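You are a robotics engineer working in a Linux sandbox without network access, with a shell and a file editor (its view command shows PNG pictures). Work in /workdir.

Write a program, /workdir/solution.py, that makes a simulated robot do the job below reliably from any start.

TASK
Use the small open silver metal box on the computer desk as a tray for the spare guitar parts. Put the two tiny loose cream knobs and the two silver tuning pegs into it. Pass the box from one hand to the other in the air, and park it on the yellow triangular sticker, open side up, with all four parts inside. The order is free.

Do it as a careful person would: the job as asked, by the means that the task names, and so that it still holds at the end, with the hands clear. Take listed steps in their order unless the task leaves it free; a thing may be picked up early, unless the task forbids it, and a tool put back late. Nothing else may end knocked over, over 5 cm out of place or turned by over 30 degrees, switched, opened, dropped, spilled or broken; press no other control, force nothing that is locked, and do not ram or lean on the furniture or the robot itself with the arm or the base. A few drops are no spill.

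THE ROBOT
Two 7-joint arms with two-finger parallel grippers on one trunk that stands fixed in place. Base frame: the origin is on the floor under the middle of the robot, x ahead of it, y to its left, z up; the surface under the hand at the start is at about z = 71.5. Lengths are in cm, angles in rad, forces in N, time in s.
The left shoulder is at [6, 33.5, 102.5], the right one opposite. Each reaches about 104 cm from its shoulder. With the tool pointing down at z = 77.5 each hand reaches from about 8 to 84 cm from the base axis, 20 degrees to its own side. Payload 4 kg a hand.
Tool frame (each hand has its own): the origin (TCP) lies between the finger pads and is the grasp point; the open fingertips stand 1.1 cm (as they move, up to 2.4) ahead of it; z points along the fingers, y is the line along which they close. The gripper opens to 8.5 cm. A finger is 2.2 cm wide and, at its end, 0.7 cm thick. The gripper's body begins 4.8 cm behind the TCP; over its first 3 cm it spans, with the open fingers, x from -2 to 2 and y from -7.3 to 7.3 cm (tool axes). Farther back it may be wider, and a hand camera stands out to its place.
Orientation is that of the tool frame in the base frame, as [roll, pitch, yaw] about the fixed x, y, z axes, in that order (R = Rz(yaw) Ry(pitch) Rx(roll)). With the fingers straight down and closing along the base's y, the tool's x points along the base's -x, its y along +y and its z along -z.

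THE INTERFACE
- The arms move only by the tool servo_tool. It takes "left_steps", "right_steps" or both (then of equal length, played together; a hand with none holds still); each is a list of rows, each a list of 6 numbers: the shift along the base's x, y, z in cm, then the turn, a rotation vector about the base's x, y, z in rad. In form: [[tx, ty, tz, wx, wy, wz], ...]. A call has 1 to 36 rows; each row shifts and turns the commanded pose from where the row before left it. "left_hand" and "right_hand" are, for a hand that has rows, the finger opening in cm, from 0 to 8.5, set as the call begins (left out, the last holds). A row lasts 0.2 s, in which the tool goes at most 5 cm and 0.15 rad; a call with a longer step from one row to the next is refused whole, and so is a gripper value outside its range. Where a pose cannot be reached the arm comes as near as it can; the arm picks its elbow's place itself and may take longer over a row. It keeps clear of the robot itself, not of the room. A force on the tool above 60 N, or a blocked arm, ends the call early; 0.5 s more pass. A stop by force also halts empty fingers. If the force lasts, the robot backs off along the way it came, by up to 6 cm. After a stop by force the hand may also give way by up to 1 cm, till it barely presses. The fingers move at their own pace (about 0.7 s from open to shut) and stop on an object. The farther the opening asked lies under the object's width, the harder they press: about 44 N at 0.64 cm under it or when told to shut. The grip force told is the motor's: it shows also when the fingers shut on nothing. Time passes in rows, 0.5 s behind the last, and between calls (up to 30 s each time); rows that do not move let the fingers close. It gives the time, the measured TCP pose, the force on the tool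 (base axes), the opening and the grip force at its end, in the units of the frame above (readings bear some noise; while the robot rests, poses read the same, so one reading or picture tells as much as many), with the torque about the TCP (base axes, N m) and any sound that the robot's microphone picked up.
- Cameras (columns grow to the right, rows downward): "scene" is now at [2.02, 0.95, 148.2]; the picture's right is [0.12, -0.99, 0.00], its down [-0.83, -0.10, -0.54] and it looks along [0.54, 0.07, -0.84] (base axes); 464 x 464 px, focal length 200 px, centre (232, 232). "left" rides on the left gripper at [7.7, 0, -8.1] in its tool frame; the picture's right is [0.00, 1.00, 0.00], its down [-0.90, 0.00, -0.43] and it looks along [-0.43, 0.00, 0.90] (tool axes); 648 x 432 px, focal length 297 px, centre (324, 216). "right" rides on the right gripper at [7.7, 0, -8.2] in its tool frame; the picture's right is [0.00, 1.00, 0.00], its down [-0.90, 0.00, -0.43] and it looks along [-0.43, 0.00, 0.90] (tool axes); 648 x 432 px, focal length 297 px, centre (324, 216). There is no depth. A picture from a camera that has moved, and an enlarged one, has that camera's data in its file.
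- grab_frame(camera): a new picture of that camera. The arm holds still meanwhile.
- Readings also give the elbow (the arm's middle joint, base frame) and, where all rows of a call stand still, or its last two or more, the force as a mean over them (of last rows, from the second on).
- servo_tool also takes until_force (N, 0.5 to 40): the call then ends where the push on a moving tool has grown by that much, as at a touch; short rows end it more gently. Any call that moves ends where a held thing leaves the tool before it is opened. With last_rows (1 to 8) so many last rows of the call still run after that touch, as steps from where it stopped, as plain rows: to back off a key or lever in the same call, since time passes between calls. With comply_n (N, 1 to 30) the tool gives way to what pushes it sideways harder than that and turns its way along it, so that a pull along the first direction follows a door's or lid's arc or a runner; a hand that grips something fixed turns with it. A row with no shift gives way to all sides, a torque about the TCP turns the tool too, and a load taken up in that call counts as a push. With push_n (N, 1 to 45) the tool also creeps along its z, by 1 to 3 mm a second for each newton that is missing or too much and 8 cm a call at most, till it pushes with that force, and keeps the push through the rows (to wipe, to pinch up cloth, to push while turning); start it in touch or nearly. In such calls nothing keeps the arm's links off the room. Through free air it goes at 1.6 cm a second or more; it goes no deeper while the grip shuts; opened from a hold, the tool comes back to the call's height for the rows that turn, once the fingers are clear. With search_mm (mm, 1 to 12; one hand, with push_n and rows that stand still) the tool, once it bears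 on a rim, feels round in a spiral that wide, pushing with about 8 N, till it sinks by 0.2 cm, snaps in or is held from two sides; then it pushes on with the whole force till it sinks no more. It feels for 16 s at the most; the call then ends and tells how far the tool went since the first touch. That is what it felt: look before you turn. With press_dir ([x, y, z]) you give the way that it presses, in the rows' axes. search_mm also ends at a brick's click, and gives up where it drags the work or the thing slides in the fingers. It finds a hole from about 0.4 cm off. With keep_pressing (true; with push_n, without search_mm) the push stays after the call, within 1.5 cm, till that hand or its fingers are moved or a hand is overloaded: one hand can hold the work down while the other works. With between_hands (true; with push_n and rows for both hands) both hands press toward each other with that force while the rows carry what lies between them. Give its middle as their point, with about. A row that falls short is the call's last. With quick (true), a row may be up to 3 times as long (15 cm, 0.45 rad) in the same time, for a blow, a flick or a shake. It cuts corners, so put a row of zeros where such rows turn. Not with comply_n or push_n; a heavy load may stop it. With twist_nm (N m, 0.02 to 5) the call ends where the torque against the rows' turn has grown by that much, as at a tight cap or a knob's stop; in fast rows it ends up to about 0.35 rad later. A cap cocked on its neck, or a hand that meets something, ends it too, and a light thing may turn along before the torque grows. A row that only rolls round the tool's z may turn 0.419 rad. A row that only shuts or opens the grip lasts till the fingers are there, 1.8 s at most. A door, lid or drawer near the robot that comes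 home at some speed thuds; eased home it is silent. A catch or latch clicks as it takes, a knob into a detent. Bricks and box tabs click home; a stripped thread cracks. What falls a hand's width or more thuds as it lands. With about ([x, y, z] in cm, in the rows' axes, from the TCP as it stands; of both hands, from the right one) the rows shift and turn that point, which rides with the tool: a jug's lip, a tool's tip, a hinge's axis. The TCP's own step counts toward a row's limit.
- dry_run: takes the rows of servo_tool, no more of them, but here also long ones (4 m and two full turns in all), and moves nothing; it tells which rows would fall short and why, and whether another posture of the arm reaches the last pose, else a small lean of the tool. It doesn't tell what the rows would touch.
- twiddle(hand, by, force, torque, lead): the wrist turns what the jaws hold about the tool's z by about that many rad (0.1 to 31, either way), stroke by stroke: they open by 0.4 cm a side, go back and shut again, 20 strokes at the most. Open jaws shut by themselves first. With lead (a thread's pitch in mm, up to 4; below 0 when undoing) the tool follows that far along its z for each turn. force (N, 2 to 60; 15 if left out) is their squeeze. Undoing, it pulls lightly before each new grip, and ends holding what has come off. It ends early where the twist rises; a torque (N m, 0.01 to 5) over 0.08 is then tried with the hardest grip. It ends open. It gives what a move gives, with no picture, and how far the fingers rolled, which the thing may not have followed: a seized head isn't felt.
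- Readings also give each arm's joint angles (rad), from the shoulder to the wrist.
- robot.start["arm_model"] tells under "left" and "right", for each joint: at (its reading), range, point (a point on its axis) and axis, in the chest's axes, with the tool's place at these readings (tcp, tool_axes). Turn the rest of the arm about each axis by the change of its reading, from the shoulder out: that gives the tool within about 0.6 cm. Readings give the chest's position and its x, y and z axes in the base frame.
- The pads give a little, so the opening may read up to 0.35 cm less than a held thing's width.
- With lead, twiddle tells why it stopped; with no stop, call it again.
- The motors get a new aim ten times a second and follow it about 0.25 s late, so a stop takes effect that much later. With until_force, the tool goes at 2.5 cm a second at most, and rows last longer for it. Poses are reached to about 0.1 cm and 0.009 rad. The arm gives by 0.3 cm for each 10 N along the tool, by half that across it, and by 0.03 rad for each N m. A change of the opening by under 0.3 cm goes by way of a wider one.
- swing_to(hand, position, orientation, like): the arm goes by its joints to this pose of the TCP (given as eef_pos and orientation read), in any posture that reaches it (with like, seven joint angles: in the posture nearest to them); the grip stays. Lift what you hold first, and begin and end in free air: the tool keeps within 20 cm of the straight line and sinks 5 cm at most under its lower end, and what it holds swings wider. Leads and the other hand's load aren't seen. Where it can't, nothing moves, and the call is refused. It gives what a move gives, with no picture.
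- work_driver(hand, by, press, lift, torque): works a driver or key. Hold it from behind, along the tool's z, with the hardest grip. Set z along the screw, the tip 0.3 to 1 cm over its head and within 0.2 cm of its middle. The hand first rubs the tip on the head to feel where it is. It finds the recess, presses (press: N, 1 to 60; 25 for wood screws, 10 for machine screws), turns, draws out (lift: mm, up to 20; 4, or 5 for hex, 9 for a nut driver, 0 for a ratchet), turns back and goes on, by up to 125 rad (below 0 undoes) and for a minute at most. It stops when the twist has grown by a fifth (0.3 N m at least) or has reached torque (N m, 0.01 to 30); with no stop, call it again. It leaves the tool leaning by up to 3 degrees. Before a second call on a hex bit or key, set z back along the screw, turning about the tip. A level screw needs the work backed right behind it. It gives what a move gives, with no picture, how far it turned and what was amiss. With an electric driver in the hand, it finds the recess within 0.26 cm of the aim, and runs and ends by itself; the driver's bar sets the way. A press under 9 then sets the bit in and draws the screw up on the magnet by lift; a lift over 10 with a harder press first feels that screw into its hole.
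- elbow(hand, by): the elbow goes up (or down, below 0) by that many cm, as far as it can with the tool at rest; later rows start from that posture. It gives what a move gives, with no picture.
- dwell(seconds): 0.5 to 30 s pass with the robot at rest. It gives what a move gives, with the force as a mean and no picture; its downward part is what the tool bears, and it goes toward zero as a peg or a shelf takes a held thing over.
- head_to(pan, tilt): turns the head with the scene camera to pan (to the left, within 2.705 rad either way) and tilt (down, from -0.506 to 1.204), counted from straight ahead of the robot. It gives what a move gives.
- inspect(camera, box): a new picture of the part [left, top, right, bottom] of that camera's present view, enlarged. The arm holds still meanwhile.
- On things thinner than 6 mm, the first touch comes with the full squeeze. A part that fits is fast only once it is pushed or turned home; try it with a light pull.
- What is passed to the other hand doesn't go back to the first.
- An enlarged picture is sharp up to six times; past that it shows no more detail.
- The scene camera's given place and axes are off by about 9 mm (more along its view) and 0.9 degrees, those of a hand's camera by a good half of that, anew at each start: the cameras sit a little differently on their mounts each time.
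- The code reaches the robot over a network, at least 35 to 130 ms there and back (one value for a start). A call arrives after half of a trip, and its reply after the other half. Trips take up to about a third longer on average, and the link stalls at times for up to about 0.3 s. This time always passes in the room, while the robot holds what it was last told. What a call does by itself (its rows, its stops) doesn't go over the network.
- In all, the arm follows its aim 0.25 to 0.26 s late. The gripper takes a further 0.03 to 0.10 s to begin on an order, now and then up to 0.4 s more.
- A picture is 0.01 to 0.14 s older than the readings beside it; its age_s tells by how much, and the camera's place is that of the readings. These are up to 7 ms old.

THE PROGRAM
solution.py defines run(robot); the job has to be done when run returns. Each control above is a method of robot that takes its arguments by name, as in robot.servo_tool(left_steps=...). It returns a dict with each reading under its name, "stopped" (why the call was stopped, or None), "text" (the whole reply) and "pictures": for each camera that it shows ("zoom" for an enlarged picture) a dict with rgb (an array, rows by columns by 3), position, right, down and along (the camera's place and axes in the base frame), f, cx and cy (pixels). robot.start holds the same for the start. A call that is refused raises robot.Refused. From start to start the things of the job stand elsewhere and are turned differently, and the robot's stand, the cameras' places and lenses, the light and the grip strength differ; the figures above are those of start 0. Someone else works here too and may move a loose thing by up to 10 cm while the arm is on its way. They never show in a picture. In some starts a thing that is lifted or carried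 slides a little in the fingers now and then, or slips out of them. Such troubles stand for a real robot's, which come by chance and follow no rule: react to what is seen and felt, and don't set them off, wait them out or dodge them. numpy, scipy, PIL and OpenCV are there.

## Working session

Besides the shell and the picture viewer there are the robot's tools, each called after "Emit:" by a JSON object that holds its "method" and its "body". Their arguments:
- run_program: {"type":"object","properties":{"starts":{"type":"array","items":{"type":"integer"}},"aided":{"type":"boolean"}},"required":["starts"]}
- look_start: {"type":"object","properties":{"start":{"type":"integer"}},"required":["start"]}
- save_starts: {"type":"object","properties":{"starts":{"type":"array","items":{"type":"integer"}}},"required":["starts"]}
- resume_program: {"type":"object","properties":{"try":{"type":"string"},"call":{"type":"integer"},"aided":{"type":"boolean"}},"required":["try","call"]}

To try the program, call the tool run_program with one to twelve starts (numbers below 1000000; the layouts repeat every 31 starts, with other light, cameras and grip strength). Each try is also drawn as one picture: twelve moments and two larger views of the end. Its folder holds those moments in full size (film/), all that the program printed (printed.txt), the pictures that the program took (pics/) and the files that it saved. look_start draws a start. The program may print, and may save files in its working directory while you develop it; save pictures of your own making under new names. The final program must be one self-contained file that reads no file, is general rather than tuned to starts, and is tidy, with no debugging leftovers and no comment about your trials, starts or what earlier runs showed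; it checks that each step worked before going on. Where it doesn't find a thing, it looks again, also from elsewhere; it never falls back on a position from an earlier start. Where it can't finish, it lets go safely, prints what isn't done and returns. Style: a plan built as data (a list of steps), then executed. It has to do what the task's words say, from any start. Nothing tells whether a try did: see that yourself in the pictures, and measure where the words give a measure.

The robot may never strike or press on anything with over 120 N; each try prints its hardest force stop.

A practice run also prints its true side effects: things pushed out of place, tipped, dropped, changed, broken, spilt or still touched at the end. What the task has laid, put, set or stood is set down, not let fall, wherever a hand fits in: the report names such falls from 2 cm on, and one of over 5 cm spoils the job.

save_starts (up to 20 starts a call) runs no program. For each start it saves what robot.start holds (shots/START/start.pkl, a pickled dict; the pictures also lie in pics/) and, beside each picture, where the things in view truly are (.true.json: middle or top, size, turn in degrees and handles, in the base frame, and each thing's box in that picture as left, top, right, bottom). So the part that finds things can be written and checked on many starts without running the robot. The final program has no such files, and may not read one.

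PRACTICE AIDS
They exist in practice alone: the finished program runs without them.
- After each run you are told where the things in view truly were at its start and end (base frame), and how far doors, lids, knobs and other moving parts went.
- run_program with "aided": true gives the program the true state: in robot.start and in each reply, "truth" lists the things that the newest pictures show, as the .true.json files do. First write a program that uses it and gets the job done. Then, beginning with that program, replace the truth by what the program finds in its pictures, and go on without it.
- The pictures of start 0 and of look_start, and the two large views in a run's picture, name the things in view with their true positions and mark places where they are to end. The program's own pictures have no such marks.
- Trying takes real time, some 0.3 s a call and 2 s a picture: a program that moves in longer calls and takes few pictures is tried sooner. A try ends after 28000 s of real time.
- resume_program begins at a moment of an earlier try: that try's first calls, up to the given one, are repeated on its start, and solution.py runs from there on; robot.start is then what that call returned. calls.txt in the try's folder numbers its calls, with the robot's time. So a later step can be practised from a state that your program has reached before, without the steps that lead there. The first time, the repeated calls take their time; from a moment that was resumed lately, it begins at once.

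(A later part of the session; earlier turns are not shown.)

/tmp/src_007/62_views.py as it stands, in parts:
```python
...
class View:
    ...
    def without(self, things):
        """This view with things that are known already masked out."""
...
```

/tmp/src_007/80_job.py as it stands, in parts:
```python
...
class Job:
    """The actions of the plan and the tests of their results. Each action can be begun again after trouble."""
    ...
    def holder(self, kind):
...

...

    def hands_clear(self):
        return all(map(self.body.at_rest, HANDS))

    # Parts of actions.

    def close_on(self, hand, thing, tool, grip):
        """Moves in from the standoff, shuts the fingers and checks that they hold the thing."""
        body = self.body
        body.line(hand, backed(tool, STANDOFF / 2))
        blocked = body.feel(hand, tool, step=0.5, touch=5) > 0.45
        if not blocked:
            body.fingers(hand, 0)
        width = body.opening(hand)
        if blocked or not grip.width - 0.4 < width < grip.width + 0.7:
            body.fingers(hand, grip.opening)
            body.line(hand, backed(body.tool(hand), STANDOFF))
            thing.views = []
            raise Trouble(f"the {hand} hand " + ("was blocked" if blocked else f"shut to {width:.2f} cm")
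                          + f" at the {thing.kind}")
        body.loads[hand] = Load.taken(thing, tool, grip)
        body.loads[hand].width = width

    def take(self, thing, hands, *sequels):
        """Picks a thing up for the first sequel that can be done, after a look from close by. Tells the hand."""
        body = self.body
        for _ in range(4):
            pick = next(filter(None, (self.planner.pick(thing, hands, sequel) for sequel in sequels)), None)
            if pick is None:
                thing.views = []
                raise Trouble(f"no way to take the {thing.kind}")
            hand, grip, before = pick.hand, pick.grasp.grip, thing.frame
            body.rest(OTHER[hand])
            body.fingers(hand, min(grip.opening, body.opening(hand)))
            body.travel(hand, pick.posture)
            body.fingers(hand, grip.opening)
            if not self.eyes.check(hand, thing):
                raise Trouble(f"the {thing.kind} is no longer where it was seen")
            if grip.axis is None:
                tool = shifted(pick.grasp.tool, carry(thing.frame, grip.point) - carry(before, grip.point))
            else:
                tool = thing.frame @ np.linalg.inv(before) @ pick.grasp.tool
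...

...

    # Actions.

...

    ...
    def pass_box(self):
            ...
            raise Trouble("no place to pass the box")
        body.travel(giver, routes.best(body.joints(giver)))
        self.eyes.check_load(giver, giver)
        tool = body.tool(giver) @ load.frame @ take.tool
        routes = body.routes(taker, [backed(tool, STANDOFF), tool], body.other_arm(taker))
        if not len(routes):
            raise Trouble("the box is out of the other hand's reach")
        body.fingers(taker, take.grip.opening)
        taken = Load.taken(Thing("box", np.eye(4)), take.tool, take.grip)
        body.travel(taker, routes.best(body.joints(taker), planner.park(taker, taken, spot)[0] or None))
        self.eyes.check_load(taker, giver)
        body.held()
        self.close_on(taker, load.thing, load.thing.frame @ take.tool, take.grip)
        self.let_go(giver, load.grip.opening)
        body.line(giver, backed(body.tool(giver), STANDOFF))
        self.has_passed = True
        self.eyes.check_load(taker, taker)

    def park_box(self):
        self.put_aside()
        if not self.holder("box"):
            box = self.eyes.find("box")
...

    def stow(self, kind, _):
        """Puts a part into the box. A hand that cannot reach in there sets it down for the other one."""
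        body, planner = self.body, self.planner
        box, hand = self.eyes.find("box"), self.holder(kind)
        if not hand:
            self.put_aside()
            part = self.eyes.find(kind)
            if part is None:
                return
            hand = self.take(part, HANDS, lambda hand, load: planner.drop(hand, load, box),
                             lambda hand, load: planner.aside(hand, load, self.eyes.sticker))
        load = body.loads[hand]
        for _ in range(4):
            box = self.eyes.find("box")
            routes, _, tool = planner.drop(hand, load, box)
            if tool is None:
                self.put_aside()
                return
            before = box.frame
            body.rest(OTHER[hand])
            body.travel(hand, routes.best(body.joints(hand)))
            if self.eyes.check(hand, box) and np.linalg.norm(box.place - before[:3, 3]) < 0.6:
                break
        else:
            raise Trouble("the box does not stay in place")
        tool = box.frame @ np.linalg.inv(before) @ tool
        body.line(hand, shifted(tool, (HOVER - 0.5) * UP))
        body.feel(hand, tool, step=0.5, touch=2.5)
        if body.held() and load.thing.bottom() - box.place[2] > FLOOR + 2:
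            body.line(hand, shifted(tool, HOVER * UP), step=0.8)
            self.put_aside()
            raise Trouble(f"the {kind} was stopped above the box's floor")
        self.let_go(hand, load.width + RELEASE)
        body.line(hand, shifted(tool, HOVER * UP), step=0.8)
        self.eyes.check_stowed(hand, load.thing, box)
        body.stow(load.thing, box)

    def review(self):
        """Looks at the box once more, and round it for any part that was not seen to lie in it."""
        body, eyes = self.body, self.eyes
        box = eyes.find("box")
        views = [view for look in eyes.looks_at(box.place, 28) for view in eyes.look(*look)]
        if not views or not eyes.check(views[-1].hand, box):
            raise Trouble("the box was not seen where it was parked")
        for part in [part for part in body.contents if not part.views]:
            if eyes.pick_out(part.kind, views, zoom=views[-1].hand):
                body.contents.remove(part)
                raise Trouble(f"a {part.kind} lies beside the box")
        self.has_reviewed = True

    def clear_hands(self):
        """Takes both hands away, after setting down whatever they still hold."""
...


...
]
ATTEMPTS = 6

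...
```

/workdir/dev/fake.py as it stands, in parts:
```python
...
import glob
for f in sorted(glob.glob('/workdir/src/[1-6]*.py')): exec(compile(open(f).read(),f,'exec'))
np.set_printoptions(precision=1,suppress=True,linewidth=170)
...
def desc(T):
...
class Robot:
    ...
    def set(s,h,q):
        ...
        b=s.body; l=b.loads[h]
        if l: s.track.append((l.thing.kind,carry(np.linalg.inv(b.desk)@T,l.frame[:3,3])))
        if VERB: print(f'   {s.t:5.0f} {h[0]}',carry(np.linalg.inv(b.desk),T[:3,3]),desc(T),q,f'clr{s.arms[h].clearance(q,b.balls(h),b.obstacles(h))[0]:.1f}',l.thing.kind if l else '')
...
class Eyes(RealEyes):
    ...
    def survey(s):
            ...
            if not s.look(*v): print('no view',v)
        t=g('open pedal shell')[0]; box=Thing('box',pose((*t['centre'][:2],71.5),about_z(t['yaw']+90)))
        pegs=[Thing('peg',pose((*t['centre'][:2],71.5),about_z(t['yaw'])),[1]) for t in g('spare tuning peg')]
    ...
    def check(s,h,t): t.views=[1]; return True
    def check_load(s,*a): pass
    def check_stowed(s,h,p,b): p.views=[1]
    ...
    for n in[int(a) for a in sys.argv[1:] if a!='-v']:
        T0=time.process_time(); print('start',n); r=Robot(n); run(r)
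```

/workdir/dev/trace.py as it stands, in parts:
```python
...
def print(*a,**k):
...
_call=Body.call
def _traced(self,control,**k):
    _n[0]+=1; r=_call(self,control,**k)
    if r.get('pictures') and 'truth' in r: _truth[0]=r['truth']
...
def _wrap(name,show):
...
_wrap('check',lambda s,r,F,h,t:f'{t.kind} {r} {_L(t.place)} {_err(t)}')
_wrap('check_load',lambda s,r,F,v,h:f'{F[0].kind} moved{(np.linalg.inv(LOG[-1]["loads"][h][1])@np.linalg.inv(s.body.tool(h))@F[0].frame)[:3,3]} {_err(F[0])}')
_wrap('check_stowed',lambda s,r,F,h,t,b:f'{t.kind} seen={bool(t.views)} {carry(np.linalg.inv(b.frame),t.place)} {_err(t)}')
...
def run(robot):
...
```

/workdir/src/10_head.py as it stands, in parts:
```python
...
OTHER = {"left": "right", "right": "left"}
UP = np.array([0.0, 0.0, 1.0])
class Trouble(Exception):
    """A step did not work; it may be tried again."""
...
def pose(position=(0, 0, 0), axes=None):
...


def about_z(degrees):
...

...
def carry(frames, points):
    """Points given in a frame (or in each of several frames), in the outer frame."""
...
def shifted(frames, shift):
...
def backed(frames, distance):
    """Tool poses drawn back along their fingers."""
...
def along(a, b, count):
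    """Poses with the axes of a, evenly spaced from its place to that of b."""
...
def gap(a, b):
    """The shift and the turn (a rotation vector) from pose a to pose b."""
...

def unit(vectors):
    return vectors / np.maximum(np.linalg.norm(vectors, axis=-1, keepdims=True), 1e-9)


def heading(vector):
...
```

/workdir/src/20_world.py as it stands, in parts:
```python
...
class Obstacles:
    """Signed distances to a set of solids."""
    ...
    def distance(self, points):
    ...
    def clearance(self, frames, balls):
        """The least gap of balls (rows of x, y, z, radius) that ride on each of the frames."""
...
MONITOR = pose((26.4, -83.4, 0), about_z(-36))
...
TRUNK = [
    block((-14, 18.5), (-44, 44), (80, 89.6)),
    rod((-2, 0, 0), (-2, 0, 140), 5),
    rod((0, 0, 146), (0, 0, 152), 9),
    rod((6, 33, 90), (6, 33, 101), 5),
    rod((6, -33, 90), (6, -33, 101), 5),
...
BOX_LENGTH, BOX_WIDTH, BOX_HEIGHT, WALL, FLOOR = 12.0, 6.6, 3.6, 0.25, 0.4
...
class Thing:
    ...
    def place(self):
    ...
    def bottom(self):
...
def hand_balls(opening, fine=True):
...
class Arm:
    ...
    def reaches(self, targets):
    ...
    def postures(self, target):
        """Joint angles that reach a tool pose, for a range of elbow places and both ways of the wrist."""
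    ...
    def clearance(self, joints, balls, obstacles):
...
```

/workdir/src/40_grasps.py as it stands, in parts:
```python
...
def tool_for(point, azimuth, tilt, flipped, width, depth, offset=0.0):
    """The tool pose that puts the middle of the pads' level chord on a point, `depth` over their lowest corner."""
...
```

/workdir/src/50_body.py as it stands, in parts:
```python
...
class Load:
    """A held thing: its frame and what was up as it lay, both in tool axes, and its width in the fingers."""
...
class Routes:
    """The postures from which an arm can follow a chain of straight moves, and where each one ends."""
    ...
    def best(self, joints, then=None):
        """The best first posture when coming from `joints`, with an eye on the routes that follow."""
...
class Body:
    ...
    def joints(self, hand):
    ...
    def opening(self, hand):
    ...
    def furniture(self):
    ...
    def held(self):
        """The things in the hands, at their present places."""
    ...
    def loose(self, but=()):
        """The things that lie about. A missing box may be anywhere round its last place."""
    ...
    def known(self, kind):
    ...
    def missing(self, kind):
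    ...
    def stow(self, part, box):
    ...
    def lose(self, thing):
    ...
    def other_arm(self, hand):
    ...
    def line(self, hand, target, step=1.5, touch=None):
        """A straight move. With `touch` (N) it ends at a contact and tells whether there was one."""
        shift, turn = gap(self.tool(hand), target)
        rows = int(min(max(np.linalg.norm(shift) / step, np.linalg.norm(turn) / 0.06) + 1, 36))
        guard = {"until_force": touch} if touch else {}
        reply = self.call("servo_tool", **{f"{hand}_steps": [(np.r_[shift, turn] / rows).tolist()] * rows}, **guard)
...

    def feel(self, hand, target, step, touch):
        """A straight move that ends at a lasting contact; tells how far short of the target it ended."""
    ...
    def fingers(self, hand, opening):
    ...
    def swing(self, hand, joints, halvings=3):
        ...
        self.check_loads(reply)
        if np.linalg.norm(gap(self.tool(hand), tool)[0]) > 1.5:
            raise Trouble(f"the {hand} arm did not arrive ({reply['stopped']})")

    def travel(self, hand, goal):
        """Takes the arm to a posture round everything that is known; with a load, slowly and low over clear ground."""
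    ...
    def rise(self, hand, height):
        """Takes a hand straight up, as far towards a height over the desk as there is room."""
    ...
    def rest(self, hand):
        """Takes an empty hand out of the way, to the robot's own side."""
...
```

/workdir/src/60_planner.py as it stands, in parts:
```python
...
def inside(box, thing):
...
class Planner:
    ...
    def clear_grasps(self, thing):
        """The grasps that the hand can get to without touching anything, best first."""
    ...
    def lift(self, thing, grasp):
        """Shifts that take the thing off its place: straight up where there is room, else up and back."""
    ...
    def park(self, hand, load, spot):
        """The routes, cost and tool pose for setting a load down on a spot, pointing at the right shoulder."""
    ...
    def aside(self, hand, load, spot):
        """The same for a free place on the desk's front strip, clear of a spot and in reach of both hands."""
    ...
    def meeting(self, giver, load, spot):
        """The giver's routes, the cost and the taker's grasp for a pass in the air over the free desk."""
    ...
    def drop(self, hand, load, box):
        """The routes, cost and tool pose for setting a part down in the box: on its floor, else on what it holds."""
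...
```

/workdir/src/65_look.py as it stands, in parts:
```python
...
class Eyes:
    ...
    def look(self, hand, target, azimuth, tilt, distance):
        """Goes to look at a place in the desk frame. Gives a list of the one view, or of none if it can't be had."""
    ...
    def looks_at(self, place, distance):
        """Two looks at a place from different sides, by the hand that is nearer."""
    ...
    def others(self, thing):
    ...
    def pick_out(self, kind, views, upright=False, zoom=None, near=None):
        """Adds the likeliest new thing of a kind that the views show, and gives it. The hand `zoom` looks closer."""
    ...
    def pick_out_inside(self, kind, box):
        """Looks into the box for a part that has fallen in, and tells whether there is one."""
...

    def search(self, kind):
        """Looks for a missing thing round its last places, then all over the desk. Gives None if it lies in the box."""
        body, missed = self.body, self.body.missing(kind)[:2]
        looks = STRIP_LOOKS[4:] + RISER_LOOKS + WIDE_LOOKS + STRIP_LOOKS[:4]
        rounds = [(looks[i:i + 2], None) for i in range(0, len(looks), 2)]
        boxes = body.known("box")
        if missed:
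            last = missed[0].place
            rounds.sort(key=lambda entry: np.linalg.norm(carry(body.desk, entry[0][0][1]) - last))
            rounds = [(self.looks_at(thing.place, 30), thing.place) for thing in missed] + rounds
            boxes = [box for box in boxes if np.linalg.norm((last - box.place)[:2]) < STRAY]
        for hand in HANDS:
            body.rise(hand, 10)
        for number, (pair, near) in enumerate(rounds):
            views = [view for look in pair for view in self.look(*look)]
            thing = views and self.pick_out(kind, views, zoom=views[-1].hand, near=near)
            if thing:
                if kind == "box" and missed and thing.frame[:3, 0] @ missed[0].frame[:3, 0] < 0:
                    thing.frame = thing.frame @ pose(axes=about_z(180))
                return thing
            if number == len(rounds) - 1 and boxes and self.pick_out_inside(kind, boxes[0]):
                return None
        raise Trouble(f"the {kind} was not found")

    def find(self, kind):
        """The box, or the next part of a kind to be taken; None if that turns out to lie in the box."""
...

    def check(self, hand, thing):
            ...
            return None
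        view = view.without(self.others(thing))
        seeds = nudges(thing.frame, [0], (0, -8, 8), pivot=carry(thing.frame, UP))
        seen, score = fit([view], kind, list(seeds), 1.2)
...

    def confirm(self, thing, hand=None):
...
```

```bash
cd /workdir && cat > dev/sub.py <<'E'
def sub(f,a,b,n=1):
    p='/workdir/src/'+f+'.py'; s=open(p).read(); assert s.count(a)>=1,(f,a); assert n!=1 or s.count(a)==1,(f,a,s.count(a)); open(p,'w').write(s.replace(a,b))
def between(f,a,b,new):
    p='/workdir/src/'+f+'.py'; s=open(p).read(); i=s.index(a); j=s.index(b,i) if b else len(s); open(p,'w').write(s[:i]+new+s[j:])
E
python3 - <<'E'
exec(open('/workdir/dev/sub.py').read())
between('65_look','    def search(self, kind):','    def find(self, kind):','''    def search(self, kind):
        """Looks for a missing thing round its last places, then all over the desk. Gives None if it lies in the box."""
        body, missed = self.body, self.body.missing(kind)[:2]
        looks = STRIP_LOOKS[4:] + RISER_LOOKS + WIDE_LOOKS + STRIP_LOOKS[:4]
        rounds = [(looks[i:i + 2], None) for i in range(0, len(looks), 2)]
        if missed:
            rounds.sort(key=lambda entry: np.linalg.norm(carry(body.desk, entry[0][0][1]) - missed[0].place))
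            rounds = [(self.looks_at(thing.place, 30), thing.place) for thing in missed] + rounds
        for hand in HANDS:
            body.rise(hand, 10)
        for number, (pair, near) in enumerate(rounds):
            views = [view for look in pair for view in self.look(*look)]
            thing = views and self.pick_out(kind, views, zoom=views[-1].hand, near=near)
            if thing:
                if kind == "box" and missed and thing.frame[:3, 0] @ missed[0].frame[:3, 0] < 0:
                    thing.frame = thing.frame @ pose(axes=about_z(180))
                return thing
            for box in body.known("box") if missed and number == len(missed) else ():
                if np.linalg.norm((missed[0].place - box.place)[:2]) < STRAY and self.pick_out_inside(kind, box):
                    return None
        raise Trouble(f"the {kind} was not found")

''')
between('80_job','    def hands_clear(self):','    # Actions.','''    def hands_clear(self):
        body = self.body
        return not body.held() and all(np.linalg.norm(body.tool(hand)[:3, 3] - thing.place) > 20
                                       for hand in HANDS for thing in body.things)

    # Parts of actions.

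    def close_on(self, hand, thing, tool, grip):
        """Moves in from the standoff, shuts the fingers and checks that they hold the thing."""
        body = self.body
        body.line(hand, backed(tool, STANDOFF / 2))
        blocked = body.feel(hand, tool, step=0.5, touch=5) > 0.45
        if not blocked:
            body.fingers(hand, 0)
        width = body.opening(hand)
        if blocked or not grip.width - 0.4 < width < grip.width + 0.7:
            if thing not in body.held():
                body.lose(thing)
            body.fingers(hand, grip.opening)
            body.line(hand, backed(body.tool(hand), STANDOFF))
            raise Trouble(f"the {hand} hand " + ("was blocked" if blocked else f"shut to {width:.2f} cm")
                          + f" at the {thing.kind}")
        body.loads[hand] = Load.taken(thing, tool, grip)
        body.loads[hand].width = width

    def take(self, thing, hands, *sequels):
        """Picks a thing up for the first sequel that can be done, after a look from close by. Tells the hand."""
        body = self.body
        for _ in range(4):
            pick = next(filter(None, (self.planner.pick(thing, hands, sequel) for sequel in sequels)), None)
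            if pick is None:
                body.lose(thing)
                raise Trouble(f"no way to take the {thing.kind}")
            hand, grip, before = pick.hand, pick.grasp.grip, thing.frame
            body.rest(OTHER[hand])
            body.fingers(hand, min(grip.opening, body.opening(hand)))
            body.travel(hand, pick.posture)
            body.fingers(hand, grip.opening)
            if self.eyes.check(hand, thing) is False:
                raise Trouble(f"the {thing.kind} is no longer where it was seen")
            if grip.axis is None:
                tool = shifted(pick.grasp.tool, carry(thing.frame, grip.point) - carry(before, grip.point))
            else:
                tool = thing.frame @ np.linalg.inv(before) @ pick.grasp.tool
            if close(pick.grasp.tool, tool, 0.5, 0.1):
                self.close_on(hand, thing, tool, grip)
                for near in body.things:
                    if np.linalg.norm(near.place - thing.place) < 5:
                        near.views = []
                for shift in pick.lift:
                    body.line(hand, shifted(tool, shift), step=0.8)
                return hand
        raise Trouble(f"the {thing.kind} does not stay in place")

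    def let_go(self, hand, opening):
        self.body.held()
        self.body.loads[hand] = None
        self.body.fingers(hand, opening)
        self.has_reviewed = False

    def set_down(self, hand, choose):
        """Stands a load on the desk, at the tool pose that a method of the planner chooses."""
        body, eyes, load = self.body, self.eyes, self.body.loads[hand]
        thing = load.thing
        routes, _, tool = choose(hand, load, eyes.sticker)
        if tool is None:
            raise Trouble(f"no room to set the {thing.kind} down")
        body.rest(OTHER[hand])
        body.travel(hand, routes.best(body.joints(hand)))
        body.line(hand, shifted(tool, 3 * UP))
        if body.feel(hand, shifted(tool, -UP), step=0.25, touch=3) > (2 if thing.kind == "box" else 3):
            body.line(hand, shifted(tool, HOVER * UP))
            if thing.kind == "box" and eyes.look(OTHER[hand], *eyes.looks_at(thing.place, 26)[0][1:]):
                eyes.check_box_in(hand)
            raise Trouble(f"the {thing.kind} met something above the desk")
        self.let_go(hand, load.grip.opening)
        thing.frame, thing.views = tool @ load.frame, []
        body.line(hand, backed(body.tool(hand), STANDOFF))
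        eyes.confirm(thing, hand)

    def put_aside(self, kinds=("knob", "peg")):
        for kind in kinds:
            if self.holder(kind):
                self.set_down(self.holder(kind), self.planner.aside)

''')
between('80_job','        body.travel(giver, routes.best(body.joints(giver)))','    def park_box','''        body.travel(giver, routes.best(body.joints(giver)))
        planned = body.tool(giver) @ load.frame @ take.tool
        routes = body.routes(taker, [backed(planned, STANDOFF), planned], body.other_arm(taker))
        if not len(routes):
            raise Trouble("the box is out of the other hand's reach")
        body.fingers(taker, take.grip.opening)
        taken = Load.taken(Thing("box", np.eye(4)), take.tool, take.grip)
        body.travel(taker, routes.best(body.joints(taker), planner.park(taker, taken, spot)[0] or None))
        self.eyes.check_box_in(giver)
        tool = body.tool(giver) @ load.frame @ take.tool
        if not close(planned, tool, 1.2, 0.12):
            raise Trouble(f"the box has slid in the {giver} hand")
        body.held()
        self.close_on(taker, load.thing, tool, take.grip)
        self.let_go(giver, load.grip.opening)
        self.has_passed = True
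        body.line(giver, backed(body.tool(giver), STANDOFF))
        self.eyes.check_box_in(taker)

''')
between('80_job','        load = body.loads[hand]\n        for _ in range(4):','    def clear_hands','''        load = body.loads[hand]
        routes, _, tool = planner.drop(hand, load, box)
        if tool is None:
            return self.put_aside()
        before = box.frame
        body.rest(OTHER[hand])
        body.travel(hand, routes.best(body.joints(hand)))
        if eyes.check(hand, box) is False or not close(before, box.frame, 0.6, 0.1):
            raise Trouble("the box is no longer where it was parked")
        tool = box.frame @ np.linalg.inv(before) @ tool
        body.line(hand, shifted(tool, (HOVER - 0.5) * UP))
        body.feel(hand, tool, step=0.5, touch=2.5)
        if body.held() and load.thing.bottom() - box.place[2] > FLOOR + 2:
            body.line(hand, shifted(tool, HOVER * UP), step=0.8)
            box.views = []
            self.put_aside()
            raise Trouble(f"the {kind} was stopped above the box's floor")
        self.let_go(hand, load.width + RELEASE)
        part = load.thing
        part.views, part.frame = [], shifted(part.frame, (box.place[2] + FLOOR - part.bottom()) * UP)
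        body.line(hand, shifted(tool, HOVER * UP), step=0.8)
        eyes.check_stowed(hand, part, box)
        if not eyes.confirm(box, hand) or not inside(box, part):
            part.views = []
            raise Trouble(f"the box was gone from under the {kind}")
        body.stow(part, box)

    def review(self):
        """Looks from well away at the box, and round it for any part that was not seen to lie in it."""
        body, eyes = self.body, self.eyes
        box = eyes.find("box")
        views = [view for look in eyes.looks_at(box.place, 36) for view in eyes.look(*look)]
        if not views or not eyes.check(views[-1].hand, box):
            raise Trouble("the box was not seen where it was parked")
        for part in [part for part in body.contents if not part.views]:
            if eyes.pick_out(part.kind, views, zoom=views[-1].hand, near=box.place):
                body.contents.remove(part)
                raise Trouble(f"a {part.kind} lies beside the box")
        self.has_reviewed = True

''')
sub('80_job','''        body, planner = self.body, self.planner
        box, hand = self.eyes.find("box"), self.holder(kind)
        if not hand:
            self.put_aside()
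            part = self.eyes.find(kind)
            if part is None:
                return
''','''        body, planner, eyes = self.body, self.planner, self.eyes
        box, hand = eyes.find("box"), self.holder(kind)
        if not hand:
            self.put_aside()
            part = eyes.find(kind)
            if part is None:
                return
''')
sub('80_job','lambda hand, load: planner.aside(hand, load, self.eyes.sticker))\n        load','lambda hand, load: planner.aside(hand, load, eyes.sticker))\n        load')
sub('80_job','ATTEMPTS = 6','ATTEMPTS = 8')
sub('10_head','def unit(vectors):','''def close(a, b, distance, angle):
    shift, turn = gap(a, b)
    return np.linalg.norm(shift) < distance and np.linalg.norm(turn) < angle


def unit(vectors):''')
sub('50_body','''        shift, turn = gap(self.tool(hand), target)
        if np.linalg.norm(shift) > 0.8 or np.linalg.norm(turn) > 0.08:
''','''        if not close(self.tool(hand), target, 0.8, 0.08):
''')
sub('50_body','if np.linalg.norm(gap(self.tool(hand), tool)[0]) > 1.5:','if not close(self.tool(hand), tool, 1.5, 0.15):')
sub('65_look','''        view = view.without(self.others(thing))
''','''        view = view.without([other for other in self.others(thing) if kind != "box" or not inside(thing, other)])
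''')
E
python3 - <<'E'
p='/workdir/dev/fake.py'; s=open(p).read()
s=s.replace("def check_load(s,*a)","def check_box_in(s,*a)")
s=s.replace("        if l: s.track","        s.hi=max(getattr(s,'hi',0),T[2,3]); s.back=min(getattr(s,'back',99),T[0,3])\n        if l: s.track")
s=s.replace("r=Robot(n); run(r)","r=Robot(n); run(r); print(f'  END {n} t{r.t:.0f} hi{r.hi:.0f} back{r.back:.0f} cpu{time.process_time()-T0:.0f}')")
s=s.replace("about_z(t['yaw']+90)))","about_z(t['yaw']+90)),[1])")
open(p,'w').write(s)
p='/workdir/dev/trace.py'; s=open(p).read()
s=s.replace("""_wrap('check_load',lambda s,r,F,v,h:""","""_wrap('check_box_in',lambda s,r,F,h:""")
s=s.replace("_n[0]+=1; r=_call(self,control,**k)","""try: r=_call(self,control,**k)
    except Trouble:
        print('  REFUSED',control,k.get('hand'),np.array(k.get('like',0)),'from',self.joints(k.get('hand','left'))); raise
    _n[0]+=1""")
open(p,'w').write(s)
E
cd dev; export OMP_NUM_THREADS=1; (python3 fake.py 16 20 4 1 > /tmp/a.txt 2>&1 &  python3 fake.py 3 10 24 0 > /tmp/b.txt 2>&1; wait); cat /tmp/a.txt /tmp/b.txt | cut -c1-170
```

```text
start 16
  survey t69 cpu7
  r takes box w0.25 az   5 t35 ;  l takes box w6.6 az 150 t20 ; > az  60 t35  [  7. -22.   6.] yaw-30 lean0 away3.1/6.0 t105 n39 cpu19
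 > az-124 t20  [  5.5 -10.7  -1. ] yaw56 lean0 away3.2/5.0 t132 n51 cpu22
  r takes knob w1.1 az -60 t42 ; > az  56 t40  [4.2 0.  0.5] yaw60 lean2 away8.4/23.5 t179 n76 cpu34
  r takes knob w1.1 az -40 t35 ; > az  56 t35  [ 2.1 -0.   0.5] yaw40 lean0 away12.3/32.9 t223 n105 cpu46
  l takes peg w0.6 az 180 t 0 ; > az  97 t 0  [-3.3  0.   0.5] yaw-98 lean0 away4.9/7.7 t257 n122 cpu51
  l takes peg w0.6 az  30 t48 ; > az -49 t48  [-0.6  0.   0.5] yaw88 lean0 away5.9/9.9 t296 n146 cpu67
  END 16 t326 hi128 back26 cpu68
start 20
  survey t54 cpu4
trouble in 'pass the box from the right hand to the left': no way to take the box
Traceback (most recent call last):
  File "/workdir/dev/fake.py", line 75, in <module>
    T0=time.process_time(); print('start',n); r=Robot(n); run(r); print(f'  END {n} t{r.t:.0f} hi{r.hi:.0f} back{r.back:.0f} cpu{time.process_time()-T0:.0f}')
                                                          ~~~^^^
  File "<string>", line 268, in run
  File "<string>", line 141, in pass_box
  File "/workdir/src/65_look.py", line 216, in find
    return thing if thing and (thing.views or self.confirm(thing)) else self.search(kind)
                                                                        ~~~~~~~~~~~^^^^^^
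  File "/workdir/src/65_look.py", line 203, in search
    thing = views and self.pick_out(kind, views, zoom=views[-1].hand, near=near)
                      ~~~~~~~~~~~~~^^^^^^^^^^^^^^^^^^^^^^^^^^^^^^^^^^^^^^^^^^^^^
  File "/workdir/src/65_look.py", line 158, in pick_out
    views = [view.without(body.things) for view in views]
             ^^^^^^^^^^^^
AttributeError: 'types.SimpleNamespace' object has no attribute 'without'
start 3
  survey t53 cpu5
  r takes box w6.6 az  -5 t20 ;  l takes box w6.6 az-135 t20 ; > az  45 t20  [ 10. -16.   6.] yaw-135 lean0 away5.2/6.0 t86 n32 cpu66
 > az  64 t20  [ 4.1 -5.6 -1. ] yaw64 lean0 away3.5/5.4 t114 n43 cpu69
  r takes knob w1.1 az -70 t48 ; > az  64 t40  [3.9 0.  0.5] yaw70 lean8 away5.3/13.9 t161 n70 cpu82
  r takes knob w1.1 az -40 t35 ; > az  64 t35  [ 1.8 -0.   0.5] yaw40 lean0 away4.8/12.9 t209 n99 cpu93
  l takes peg w0.6 az-110 t28 ; > az -71 t40  [-3.8 -0.1  0.9] yaw85 lean12 away4.6/7.6 t251 n121 cpu105
  l takes peg w0.6 az   0 t20 ; > az 154 t20  [-0.6 -0.   0.5] yaw86 lean0 away4.9/7.7 t289 n146 cpu119
  END 3 t308 hi115 back26 cpu120
start 10
  survey t55 cpu4
  r takes box w6.6 az-119 t10 ;  l takes box w6.6 az-150 t28 ; > az  30 t10  [ 10. -22.   6.] yaw-150 lean0 away5.3/6.0 t90 n31 cpu57
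 > az  51 t28  [13.6 -6.8 -1. ] yaw51 lean0 away3.7/5.3 t117 n41 cpu59
  r takes knob w1.1 az -70 t48 ; > az  51 t40  [3.9 0.  0.5] yaw70 lean8 away5.3/14.2 t165 n69 cpu71
  r takes knob w1.1 az -40 t35 ; > az  51 t35  [ 1.8 -0.   0.5] yaw40 lean0 away4.7/10.5 t213 n97 cpu85
  r takes peg w0.6 az  30 t10 ; > az  51 t10  [-3.9  0.5  0.5] yaw91 lean0 away4.3/5.5 t232 n109 cpu104
  l takes peg w0.6 az-150 t28 ; > az 141 t28  [-1.2 -0.   0.5] yaw98 lean0 away3.6/5.8 t273 n128 cpu114
  END 10 t292 hi116 back26 cpu115
start 24
  survey t60 cpu5
  r takes box w0.25 az -19 t28 ;  l takes box w6.6 az -90 t28 ; > az  -0 t28  [ 10. -22.   6.] yaw90 lean0 away4.3/6.0 t102 n40 cpu19
 > az  61 t28  [ 2.7 -6.7 -1. ] yaw-119 lean0 away5.7/9.3 t134 n53 cpu22
  r takes knob w1.1 az -70 t48 ; > az  61 t40  [-3.9 -0.   0.5] yaw-110 lean8 away6.3/17.5 t178 n77 cpu37
  r takes knob w1.1 az -40 t35 ; > az  61 t35  [-1.8  0.   0.5] yaw-140 lean0 away5.4/10.3 t231 n109 cpu50
  l takes peg w0.6 az   0 t 0 ; > az 156 t 0  [ 3.3 -0.   0.5] yaw71 lean0 away6.2/7.5 t266 n125 cpu57
  l takes peg w0.6 az   0 t42 ; > az  91 t42  [0.9 0.5 0.5] yaw83 lean0 away5.2/8.1 t301 n148 cpu72
  END 24 t319 hi117 back26 cpu73
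start 0
  survey t59 cpu4
  r takes box w6.6 az-128 t10 ;  l takes box w6.6 az-135 t28 ; > az  45 t10  [  7. -22.   6.] yaw-135 lean0 away4.8/6.0 t97 n32 cpu32
 > az  59 t28  [ 7.6 -4.9 -1. ] yaw59 lean0 away3.7/5.1 t129 n47 cpu35
  r takes knob w1.1 az -70 t48 ; > az  59 t40  [3.9 0.  0.5] yaw70 lean8 away6.9/18.3 t173 n73 cpu47
  r takes knob w1.1 az -40 t35 ; > az  59 t35  [1.8 0.  0.5] yaw40 lean0 away5.0/11.3 t219 n101 cpu61
  l takes peg w0.6 az 180 t 0 ; > az -47 t 0  [-3.3  0.   0.5] yaw-98 lean0 away4.6/7.6 t254 n117 cpu67
  l takes peg w0.6 az  30 t48 ; > az  59 t48  [-0.9  0.5  0.5] yaw85 lean0 away4.5/7.9 t290 n141 cpu77
  END 0 t318 hi116 back26 cpu78
```

```bash
cd /workdir/dev; export OMP_NUM_THREADS=1; cat > t27.py <<'E'
exec(open('fake.py').read().split("if __name__")[0])
def world(n):
    r=Robot(n); j=Job(r); b=j.body; T=r.T; g=lambda n:[t for t in T if t['name']==n]
    m=g('wireless microphone')[0]['centre']; b.desk=pose((m[0]-8.2,m[1]+40.4,71.5))
    t=g('open pedal shell')[0]; box=Thing('box',pose((*t['centre'][:2],71.5),about_z(t['yaw']+90)),[1])
    pegs=[Thing('peg',pose((*t['centre'][:2],71.5),about_z(t['yaw'])),[1]) for t in g('spare tuning peg')]
    knobs=[Thing('knob',b.desk@pose(p),[1]) for p in[(30.3,-74.4,9.9),(29.8,-76.1,9.9)]]
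    b.things=[box]+pegs+knobs; t=g('triangle sticker')[0]; j.eyes.sticker=np.array([*t['centre'][:2],71.5])-1.5*about_z(t['yaw'])[:,1]
    return j,b,j.planner
def L(b,p): return carry(np.linalg.inv(b.desk),p)
ANY=lambda h,l:(Routes(np.zeros((1,7)),np.zeros((1,7)),np.zeros(1)),0)
if __name__=='__main__':
    j,b,p=world(20); box=b.things[0]
    print(b.desk[:3,3],[(t.kind,L(b,t.place),round(heading(t.frame[:3,0]))) for t in b.things])
    G=p.clear_grasps(box); print(len(G))
    for g in G[:40]:
        ps=[backed(g.tool,8),g.tool]; lf=p.lift(box,g)
        print(g.grip.point,g.grip.width,desc(g.tool),f'{g.cost:.1f}',lf and lf[-1],[len(b.routes(h,ps)) for h in HANDS], p.meeting('right',Load.taken(box,g.tool,g.grip),j.eyes.sticker)[1] if lf and len(b.routes('right',ps)) else '')
E
python3 t27.py
```

```text
[35.  45.  71.5] [('box', array([  8.4, -45.2,   0. ]), 51), ('peg', array([ 12.6, -17.3,   0. ]), 23), ('peg', array([ 11.3, -55.4,   0. ]), 32), ('knob', array([ 30.3, -74.4,   9.9]), 0), ('knob', array([ 29.8, -76.1,   9.9]), 0)]
24
(-3, 0, 2.4) 6.6 az  51 t35  1.2 None [14, 0] 
(-4.2, 0, 2.4) 6.6 az  51 t28  1.2 None [14, 20] 
(-4.2, 0, 2.4) 6.6 az  51 t35  1.2 None [14, 0] 
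(-3, 0, 2.4) 6.6 az  51 t42  1.4 None [12, 0] 
(-4.2, 0, 2.4) 6.6 az  51 t42  1.5 None [12, 0] 
(-3, 0, 2.4) 6.6 az  51 t48  1.8 None [12, 0] 
(-4.2, 0, 2.4) 6.6 az  51 t48  1.9 None [12, 0] 
(0, 0, 2.4) 6.6 az  51 t48  2.3 None [12, 0] 
(-4.2, 0, 2.4) 6.6 az  51 t48F 2.8 None [12, 0] 
(-3, 0, 2.4) 6.6 az  51 t54F 2.8 None [10, 0] 
(-3, 3.175, 2.5) 0.25 az  51 t28  3.0 None [14, 16] 
(-4.2, 0, 2.4) 6.6 az  51 t54  3.1 None [0, 0] 
(-3, 3.175, 2.5) 0.25 az  51 t35  3.3 None [14, 0] 
(-4.2, 0, 2.4) 6.6 az  51 t54F 3.3 None [0, 0] 
(5.875, 0, 2.5) 0.25 az 141 t35  3.3 None [0, 16] 
(3, -3.175, 2.5) 0.25 az-129 t35  3.6 None [24, 0] 
(-3, 3.175, 2.5) 0.25 az  51 t42  3.6 None [12, 0] 
(-3, -3.175, 2.5) 0.25 az  51 t42  3.8 None [14, 0] 
(-3, 3.175, 2.5) 0.25 az  51 t42F 3.9 None [12, 0] 
(5.875, 0, 2.5) 0.25 az 141 t42  4.6 None [0, 0] 
(3, -3.175, 2.5) 0.25 az-129 t28  4.6 None [25, 2] 
(-3, 3.175, 2.5) 0.25 az  51 t35F 4.6 None [14, 0] 
(3, -3.175, 2.5) 0.25 az-129 t42  4.9 None [25, 0] 
(-5.875, 0, 2.5) 0.25 az -39 t42F 5.1 None [0, 11] 
```

```bash
cd /workdir/dev; export OMP_NUM_THREADS=1; python3 - <<'E'
exec(open('/workdir/dev/sub.py').read())
between('60_planner','    def lift(self, thing, grasp):','    def pick(self','''    def lift(self, thing, grasp):
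        """Shifts that take the thing off its place: straight up where there is room, else out from under things."""
        obstacles = Obstacles(self.body.furniture() + TRUNK + self.body.loose(but=[thing]))
        load = Load.taken(thing, grasp.tool, grasp.grip)
        balls = np.vstack([hand_balls(grasp.grip.width), load.balls()])
        back, side = -grasp.tool[:3, 2], grasp.tool[:3, 1]
        level = unit(back * (1, 1, 0))
        options = [(UP, end) for end in (4.5 * UP, 3.5 * UP + 2 * level, 2.5 * UP + 3.5 * level, 6 * back, 9 * back)]
        options += [(back, 9 * back)] + [(0.6 * UP, 0.6 * UP + slide, 3 * UP + slide)
                                         for slide in (6 * level, 6 * side, -6 * side, 10 * level, 9 * side, -9 * side)]
        best, highest = None, -np.inf
        for number, shifts in enumerate(options):
            if 2.7 - 0.05 * number < highest:
                break
            poses = [shifted(grasp.tool, shift) for shift in shifts]
            room = obstacles.clearance(np.concatenate([along(a, b, 6) for a, b in zip(poses, poses[1:])]), balls)
            merit = min(room[-1], 2) + min(room.min(), 0.7) - 0.05 * number
            if room[-1] > 1 and room.min() > -0.25 and merit > highest:
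                best, highest = shifts if number else shifts[1:], merit
        return best

''')
E
cat > t28.py <<'E'
exec(open('t27.py').read().split("if __name__")[0])
def feas(b,p,t,hands=HANDS):
    for g in p.clear_grasps(t):
        ps=[backed(g.tool,8),g.tool]
        for h in hands:
            if b.arms[h].reaches(np.array(ps)).all() and len(b.routes(h,ps)):
                lf=p.lift(t,g)
                if lf and len(b.routes(h,ps+[shifted(g.tool,lf[-1])])): return g
if __name__=='__main__':
  for n in map(int,sys.argv[1:]):
    j,b,p=world(n); print(n,b.desk[:3,3]); t=b.things[3]; b.things=[t]
    for x in(-3,-1,0,1,2,3,4,5):
        row=[]
        for y in(6.7,8.2,12,15,18,22):
            t.frame=b.desk@MONITOR@pose((x,y,9.9)); g=None if x>2 and 9<y<21 else feas(b,p,t); row.append(desc(g.tool) if g else '     -     ')
        print(x,' | '.join(row),flush=True)
E
(timeout 550 python3 t28.py 4 > /tmp/a.txt 2>&1 &  timeout 550 python3 t28.py 20 > /tmp/b.txt 2>&1; wait); cat /tmp/a.txt /tmp/b.txt
```

```text
Traceback (most recent call last):
  File "/workdir/dev/t28.py", line 1, in <module>
    exec(open('t27.py').read().split("if __name__")[0])
    ~~~~^^^^^^^^^^^^^^^^^^^^^^^^^^^^^^^^^^^^^^^^^^^^^^^
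  File "<string>", line 1
    exec(open('fake.py').read().split("
                                      ^
SyntaxError: unterminated string literal (detected at line 1)
Traceback (most recent call last):
  File "/workdir/dev/t28.py", line 1, in <module>
    exec(open('t27.py').read().split("if __name__")[0])
    ~~~~^^^^^^^^^^^^^^^^^^^^^^^^^^^^^^^^^^^^^^^^^^^^^^^
  File "<string>", line 1
    exec(open('fake.py').read().split("
                                      ^
SyntaxError: unterminated string literal (detected at line 1)
```

```bash
cd /workdir/dev; export OMP_NUM_THREADS=1; sed -n '1,/^ANY/p' t27.py > wd.py; sed -n '2,8p' t28.py >> wd.py; sed -i '1,8d' t28.py; sed -i "1i exec(open('wd.py').read())" t28.py; (timeout 550 python3 t28.py 4 > /tmp/a.txt 2>&1 &  timeout 550 python3 t28.py 20 > /tmp/b.txt 2>&1; wait); cat /tmp/a.txt /tmp/b.txt
```

```text
4 [60.  40.  71.5]
-3 az -50 t35  | az -40 t28  | az -20 t28  | az -30 t35  | az   0 t35  | az -20 t42 
-1 az -50 t48F | az -40 t35  | az -40 t48F | az -30 t42  | az -20 t42  | az -20 t48 
0 az -50 t48F | az -40 t48F | az -40 t42  | az -30 t42  |      -      | az -20 t48 
1      -      |      -      |      -      |      -      |      -      |      -     
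2      -      |      -      |      -      |      -      |      -      |      -     
3      -      |      -      |      -      |      -      |      -      |      -     
4      -      |      -      |      -      |      -      |      -      |      -     
5      -      |      -      |      -      |      -      |      -      |      -     
20 [35.  45.  71.5]
-3 az -50 t28  | az -40 t28  | az -40 t28  | az -20 t28  | az -40 t42  | az -30 t42 
-1 az -50 t48F | az -40 t35  | az -40 t35  | az -40 t42  | az -40 t48  | az -30 t48 
0 az -50 t48F | az -40 t48F | az -40 t42  | az -40 t42  | az -40 t54  | az -30 t54 
1      -      |      -      |      -      |      -      | az -40 t54  | az -40 t54 
2      -      |      -      |      -      |      -      |      -      |      -     
3      -      |      -      |      -      |      -      |      -      |      -     
4      -      |      -      |      -      |      -      |      -      |      -     
5      -      |      -      |      -      |      -      |      -      |      -     
```

```bash
cd /workdir/dev; export OMP_NUM_THREADS=1; cat > t29.py <<'E'
exec(open('wd.py').read())
j,b,p=world(int(sys.argv[1])); t=b.things[3]; b.things=[t]; t.frame=b.desk@MONITOR@pose((float(sys.argv[2]),float(sys.argv[3]),9.9))
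F=b.furniture(); balls=hand_balls(2.2)
for az in(-70,-60,-50,-40,-30,-20):
  for tilt,fl in((60,0),(60,1),(65,1),(69,1),(73,1)):
    T=tool_for(carry(t.frame,(0,0,1.2)),az,tilt,fl,1.1,.65,-.3); out=[]
    for back in(0,8):
      P=carry(backed(T,back),balls[:,:3]); D=np.array([Obstacles([s]).distance(P)-balls[:,3] for s in F])
      for i in np.argsort(D.min(1))[:3]:
        if D[i].min()<.5 and not(i==4 and D[i].min()>.4): out.append(f'b{back}:s{i}{balls[D[i].argmin()]}{D[i].min():.1f}')
    print(az,tilt,fl,'R' if b.arms['right'].reaches(T) else '-',len(b.arms['right'].postures(T)),len(b.routes('right',[backed(T,8),T])),' '.join(out))
E
python3 t29.py 4 2.5 8.2
```

```text
-70 60 0 - 0 0 b0:s8[-0.9  4.7 -5.   0.8]-1.7 b0:s9[0.  2.4 1.1 0. ]-0.4 b0:s3[  8.3   0.6 -10.1   2.2]-0.2
-70 60 1 - 0 0 b0:s8[ 0.9 -4.7 -5.   0.8]-1.7 b0:s10[  5.8  -2.7 -15.5   3.1]-0.8 b0:s9[ 0.  -2.4  1.1  0. ]-0.4
-70 65 1 - 0 0 b0:s8[ 0.9 -4.7 -5.   0.8]-1.5 b0:s9[ 0.  -2.4  1.1  0. ]-0.4 b0:s10[  5.8  -2.7 -15.5   3.1]0.2
-70 69 1 - 0 0 b0:s8[ 0.9 -4.7 -5.   0.8]-1.1 b0:s9[ 0.  -2.4  1.1  0. ]-0.4
-70 73 1 - 0 0 b0:s8[ 0.9 -4.7 -5.   0.8]-0.7 b0:s9[-0.6 -2.4  1.1  0. ]-0.4 b0:s7[-4.1  0.  -9.7  2.4]0.1
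-60 60 0 - 0 0 b0:s8[-0.9  4.1 -3.8  0.8]-1.3 b0:s9[0.  2.4 1.7 0. ]-0.4 b0:s3[  8.3   0.6 -10.1   2.2]-0.2
-60 60 1 - 0 0 b0:s8[ 0.9 -4.1 -3.8  0.8]-1.3 b0:s9[ 0.  -2.4  1.7  0. ]-0.4 b0:s10[  5.8  -2.7 -15.5   3.1]0.4
-60 65 1 - 0 0 b0:s8[ 0.9 -4.1 -3.8  0.8]-1.0 b0:s9[ 1.1 -2.4  1.1  0. ]-0.4
-60 69 1 - 0 0 b0:s8[ 0.9 -4.1 -3.8  0.8]-0.7 b0:s9[-0.6 -2.4  1.7  0. ]-0.4
-60 73 1 - 0 0 b0:s9[-1.1 -2.4  1.7  0. ]-0.4 b0:s8[ 0.9 -4.1 -3.8  0.8]-0.3 b0:s3[-4.1  0.  -9.7  2.4]0.2
-50 60 0 R 33 0 b0:s18[  0.    0.  -27.    5.8]-1.1 b0:s8[-1.3  1.9 -2.1  0.8]-0.9 b0:s9[-1.1  2.4  1.7  0. ]-0.4 b8:s18[  0.    0.  -23.    5.2]-0.0
-50 60 1 R 33 0 b0:s18[  0.    0.  -27.    5.8]-1.1 b0:s8[ 1.3 -1.9 -2.1  0.8]-0.9 b0:s9[ 1.1 -2.4  1.7  0. ]-0.4 b8:s18[  0.    0.  -23.    5.2]-0.0
-50 65 1 R 33 0 b0:s18[  0.    0.  -27.    5.8]-2.2 b0:s8[ 1.3 -1.9 -2.1  0.8]-0.6 b0:s9[ 1.1 -2.4  1.7  0. ]-0.4 b8:s18[  0.    0.  -23.    5.2]-1.3 b8:s17[  0.    0.  -23.    5.2]0.5
-50 69 1 R 31 0 b0:s18[  0.    0.  -27.    5.8]-2.2 b0:s9[ 1.1 -2.4  1.7  0. ]-0.4 b0:s8[ 1.3 -1.9 -2.1  0.8]-0.4 b8:s18[  0.    0.  -23.    5.2]-1.4 b8:s17[  0.    0.  -27.    5.8]-1.1
-50 73 1 R 32 0 b0:s18[  0.    0.  -27.    5.8]-1.4 b0:s9[ 0.6 -2.4  1.7  0. ]-0.4 b0:s17[  0.    0.  -27.    5.8]-0.2 b8:s17[  0.    0.  -27.    5.8]-3.0 b8:s18[  0.    0.  -23.    5.2]-0.6
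-40 60 0 R 33 0 b0:s18[  0.    0.  -27.    5.8]-2.7 b0:s17[  0.    0.  -27.    5.8]-1.5 b0:s8[-1.3  1.9 -2.1  0.8]-0.9 b8:s18[  0.    0.  -23.    5.2]-1.8 b8:s17[  0.    0.  -23.    5.2]-1.0
-40 60 1 R 33 0 b0:s18[  0.    0.  -27.    5.8]-2.7 b0:s17[  0.    0.  -27.    5.8]-1.5 b0:s8[ 1.3 -1.9 -2.1  0.8]-0.9 b8:s18[  0.    0.  -23.    5.2]-1.8 b8:s17[  0.    0.  -23.    5.2]-1.0
-40 65 1 R 33 0 b0:s18[  0.    0.  -27.    5.8]-4.7 b0:s17[  0.    0.  -27.    5.8]-2.7 b0:s8[ 1.3 -1.9 -2.1  0.8]-0.6 b8:s18[  0.    0.  -23.    5.2]-4.0 b8:s17[  0.    0.  -23.    5.2]-3.1
-40 69 1 R 33 0 b0:s18[  0.    0.  -27.    5.8]-4.8 b0:s17[  0.    0.  -27.    5.8]-3.1 b0:s8[ 1.3 -1.9 -2.1  0.8]-0.4 b8:s18[  0.    0.  -23.    5.2]-4.9 b8:s17[  0.    0.  -23.    5.2]-4.8
-40 73 1 R 32 0 b0:s18[  0.    0.  -27.    5.8]-3.4 b0:s17[  0.    0.  -27.    5.8]-2.8 b0:s9[ 1.1 -2.4  1.7  0. ]-0.3 b8:s17[  0.    0.  -23.    5.2]-5.8 b8:s18[  0.    0.  -23.    5.2]-3.7
-30 60 0 R 30 0 b0:s17[  0.    0.  -27.    5.8]-4.3 b0:s8[-1.3 -1.9 -2.1  0.8]-0.9 b0:s18[  0.    0.  -27.    5.8]-0.5 b8:s17[  0.    0.  -23.    5.2]-3.4 b8:s18[  0.    0.  -23.    5.2]-0.2
-30 60 1 R 30 0 b0:s17[  0.    0.  -27.    5.8]-4.3 b0:s8[ 1.3  1.9 -2.1  0.8]-0.9 b0:s18[  0.    0.  -27.    5.8]-0.5 b8:s17[  0.    0.  -23.    5.2]-3.4 b8:s18[  0.    0.  -23.    5.2]-0.2
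-30 65 1 R 32 0 b0:s17[  0.    0.  -27.    5.8]-5.0 b0:s18[  0.    0.  -27.    5.8]-1.9 b0:s8[ 1.3  1.9 -2.1  0.8]-0.6 b8:s17[  0.    0.  -23.    5.2]-4.7 b8:s18[  0.    0.  -23.    5.2]-2.3
-30 69 1 R 31 0 b0:s17[  0.    0.  -27.    5.8]-4.2 b0:s18[  0.    0.  -27.    5.8]-2.3 b0:s8[ 1.3  1.9 -2.1  0.8]-0.4 b8:s17[  0.    0.  -23.    5.2]-4.4 b8:s18[  0.    0.  -23.    5.2]-3.1
-30 73 1 R 31 0 b0:s17[  0.    0.  -27.    5.8]-2.7 b0:s18[  0.    0.  -27.    5.8]-1.9 b0:s8[ 1.3  1.9 -2.1  0.8]-0.1 b8:s17[  0.    0.  -23.    5.2]-3.0 b8:s18[  0.    0.  -23.    5.2]-2.6
-20 60 0 R 33 0 b0:s17[  0.    0.  -27.    5.8]-5.6 b0:s8[-1.3 -1.9 -2.1  0.8]-0.9 b0:s3[  8.3   0.6 -10.1   2.2]-0.2 b8:s17[  0.    0.  -19.    4.7]-4.5
-20 60 1 R 33 0 b0:s17[  0.    0.  -27.    5.8]-5.6 b0:s8[ 1.3  1.9 -2.1  0.8]-0.9 b0:s9[ 1.1 -1.8  2.4  0. ]-0.1 b8:s17[  0.    0.  -19.    4.7]-4.5
-20 65 1 R 32 0 b0:s17[  0.    0.  -27.    5.8]-4.1 b0:s8[ 1.3  1.9 -2.1  0.8]-0.6 b0:s9[ 1.1 -1.8  2.4  0. ]-0.1 b8:s17[  0.    0.  -19.    4.7]-3.0
-20 69 1 R 32 0 b0:s17[  0.    0.  -27.    5.8]-2.5 b0:s8[ 1.3  1.9 -2.1  0.8]-0.4 b0:s9[ 1.1 -1.8  2.4  0. ]-0.1 b8:s17[  0.    0.  -23.    5.2]-1.4
-20 73 1 R 30 0 b0:s17[  0.    0.  -27.    5.8]-0.8 b0:s9[ 1.1 -1.8  2.4  0. ]-0.2 b0:s8[ 1.3  1.9 -2.1  0.8]-0.1 b8:s17[  5.8   0.  -15.5   3.1]0.2
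```

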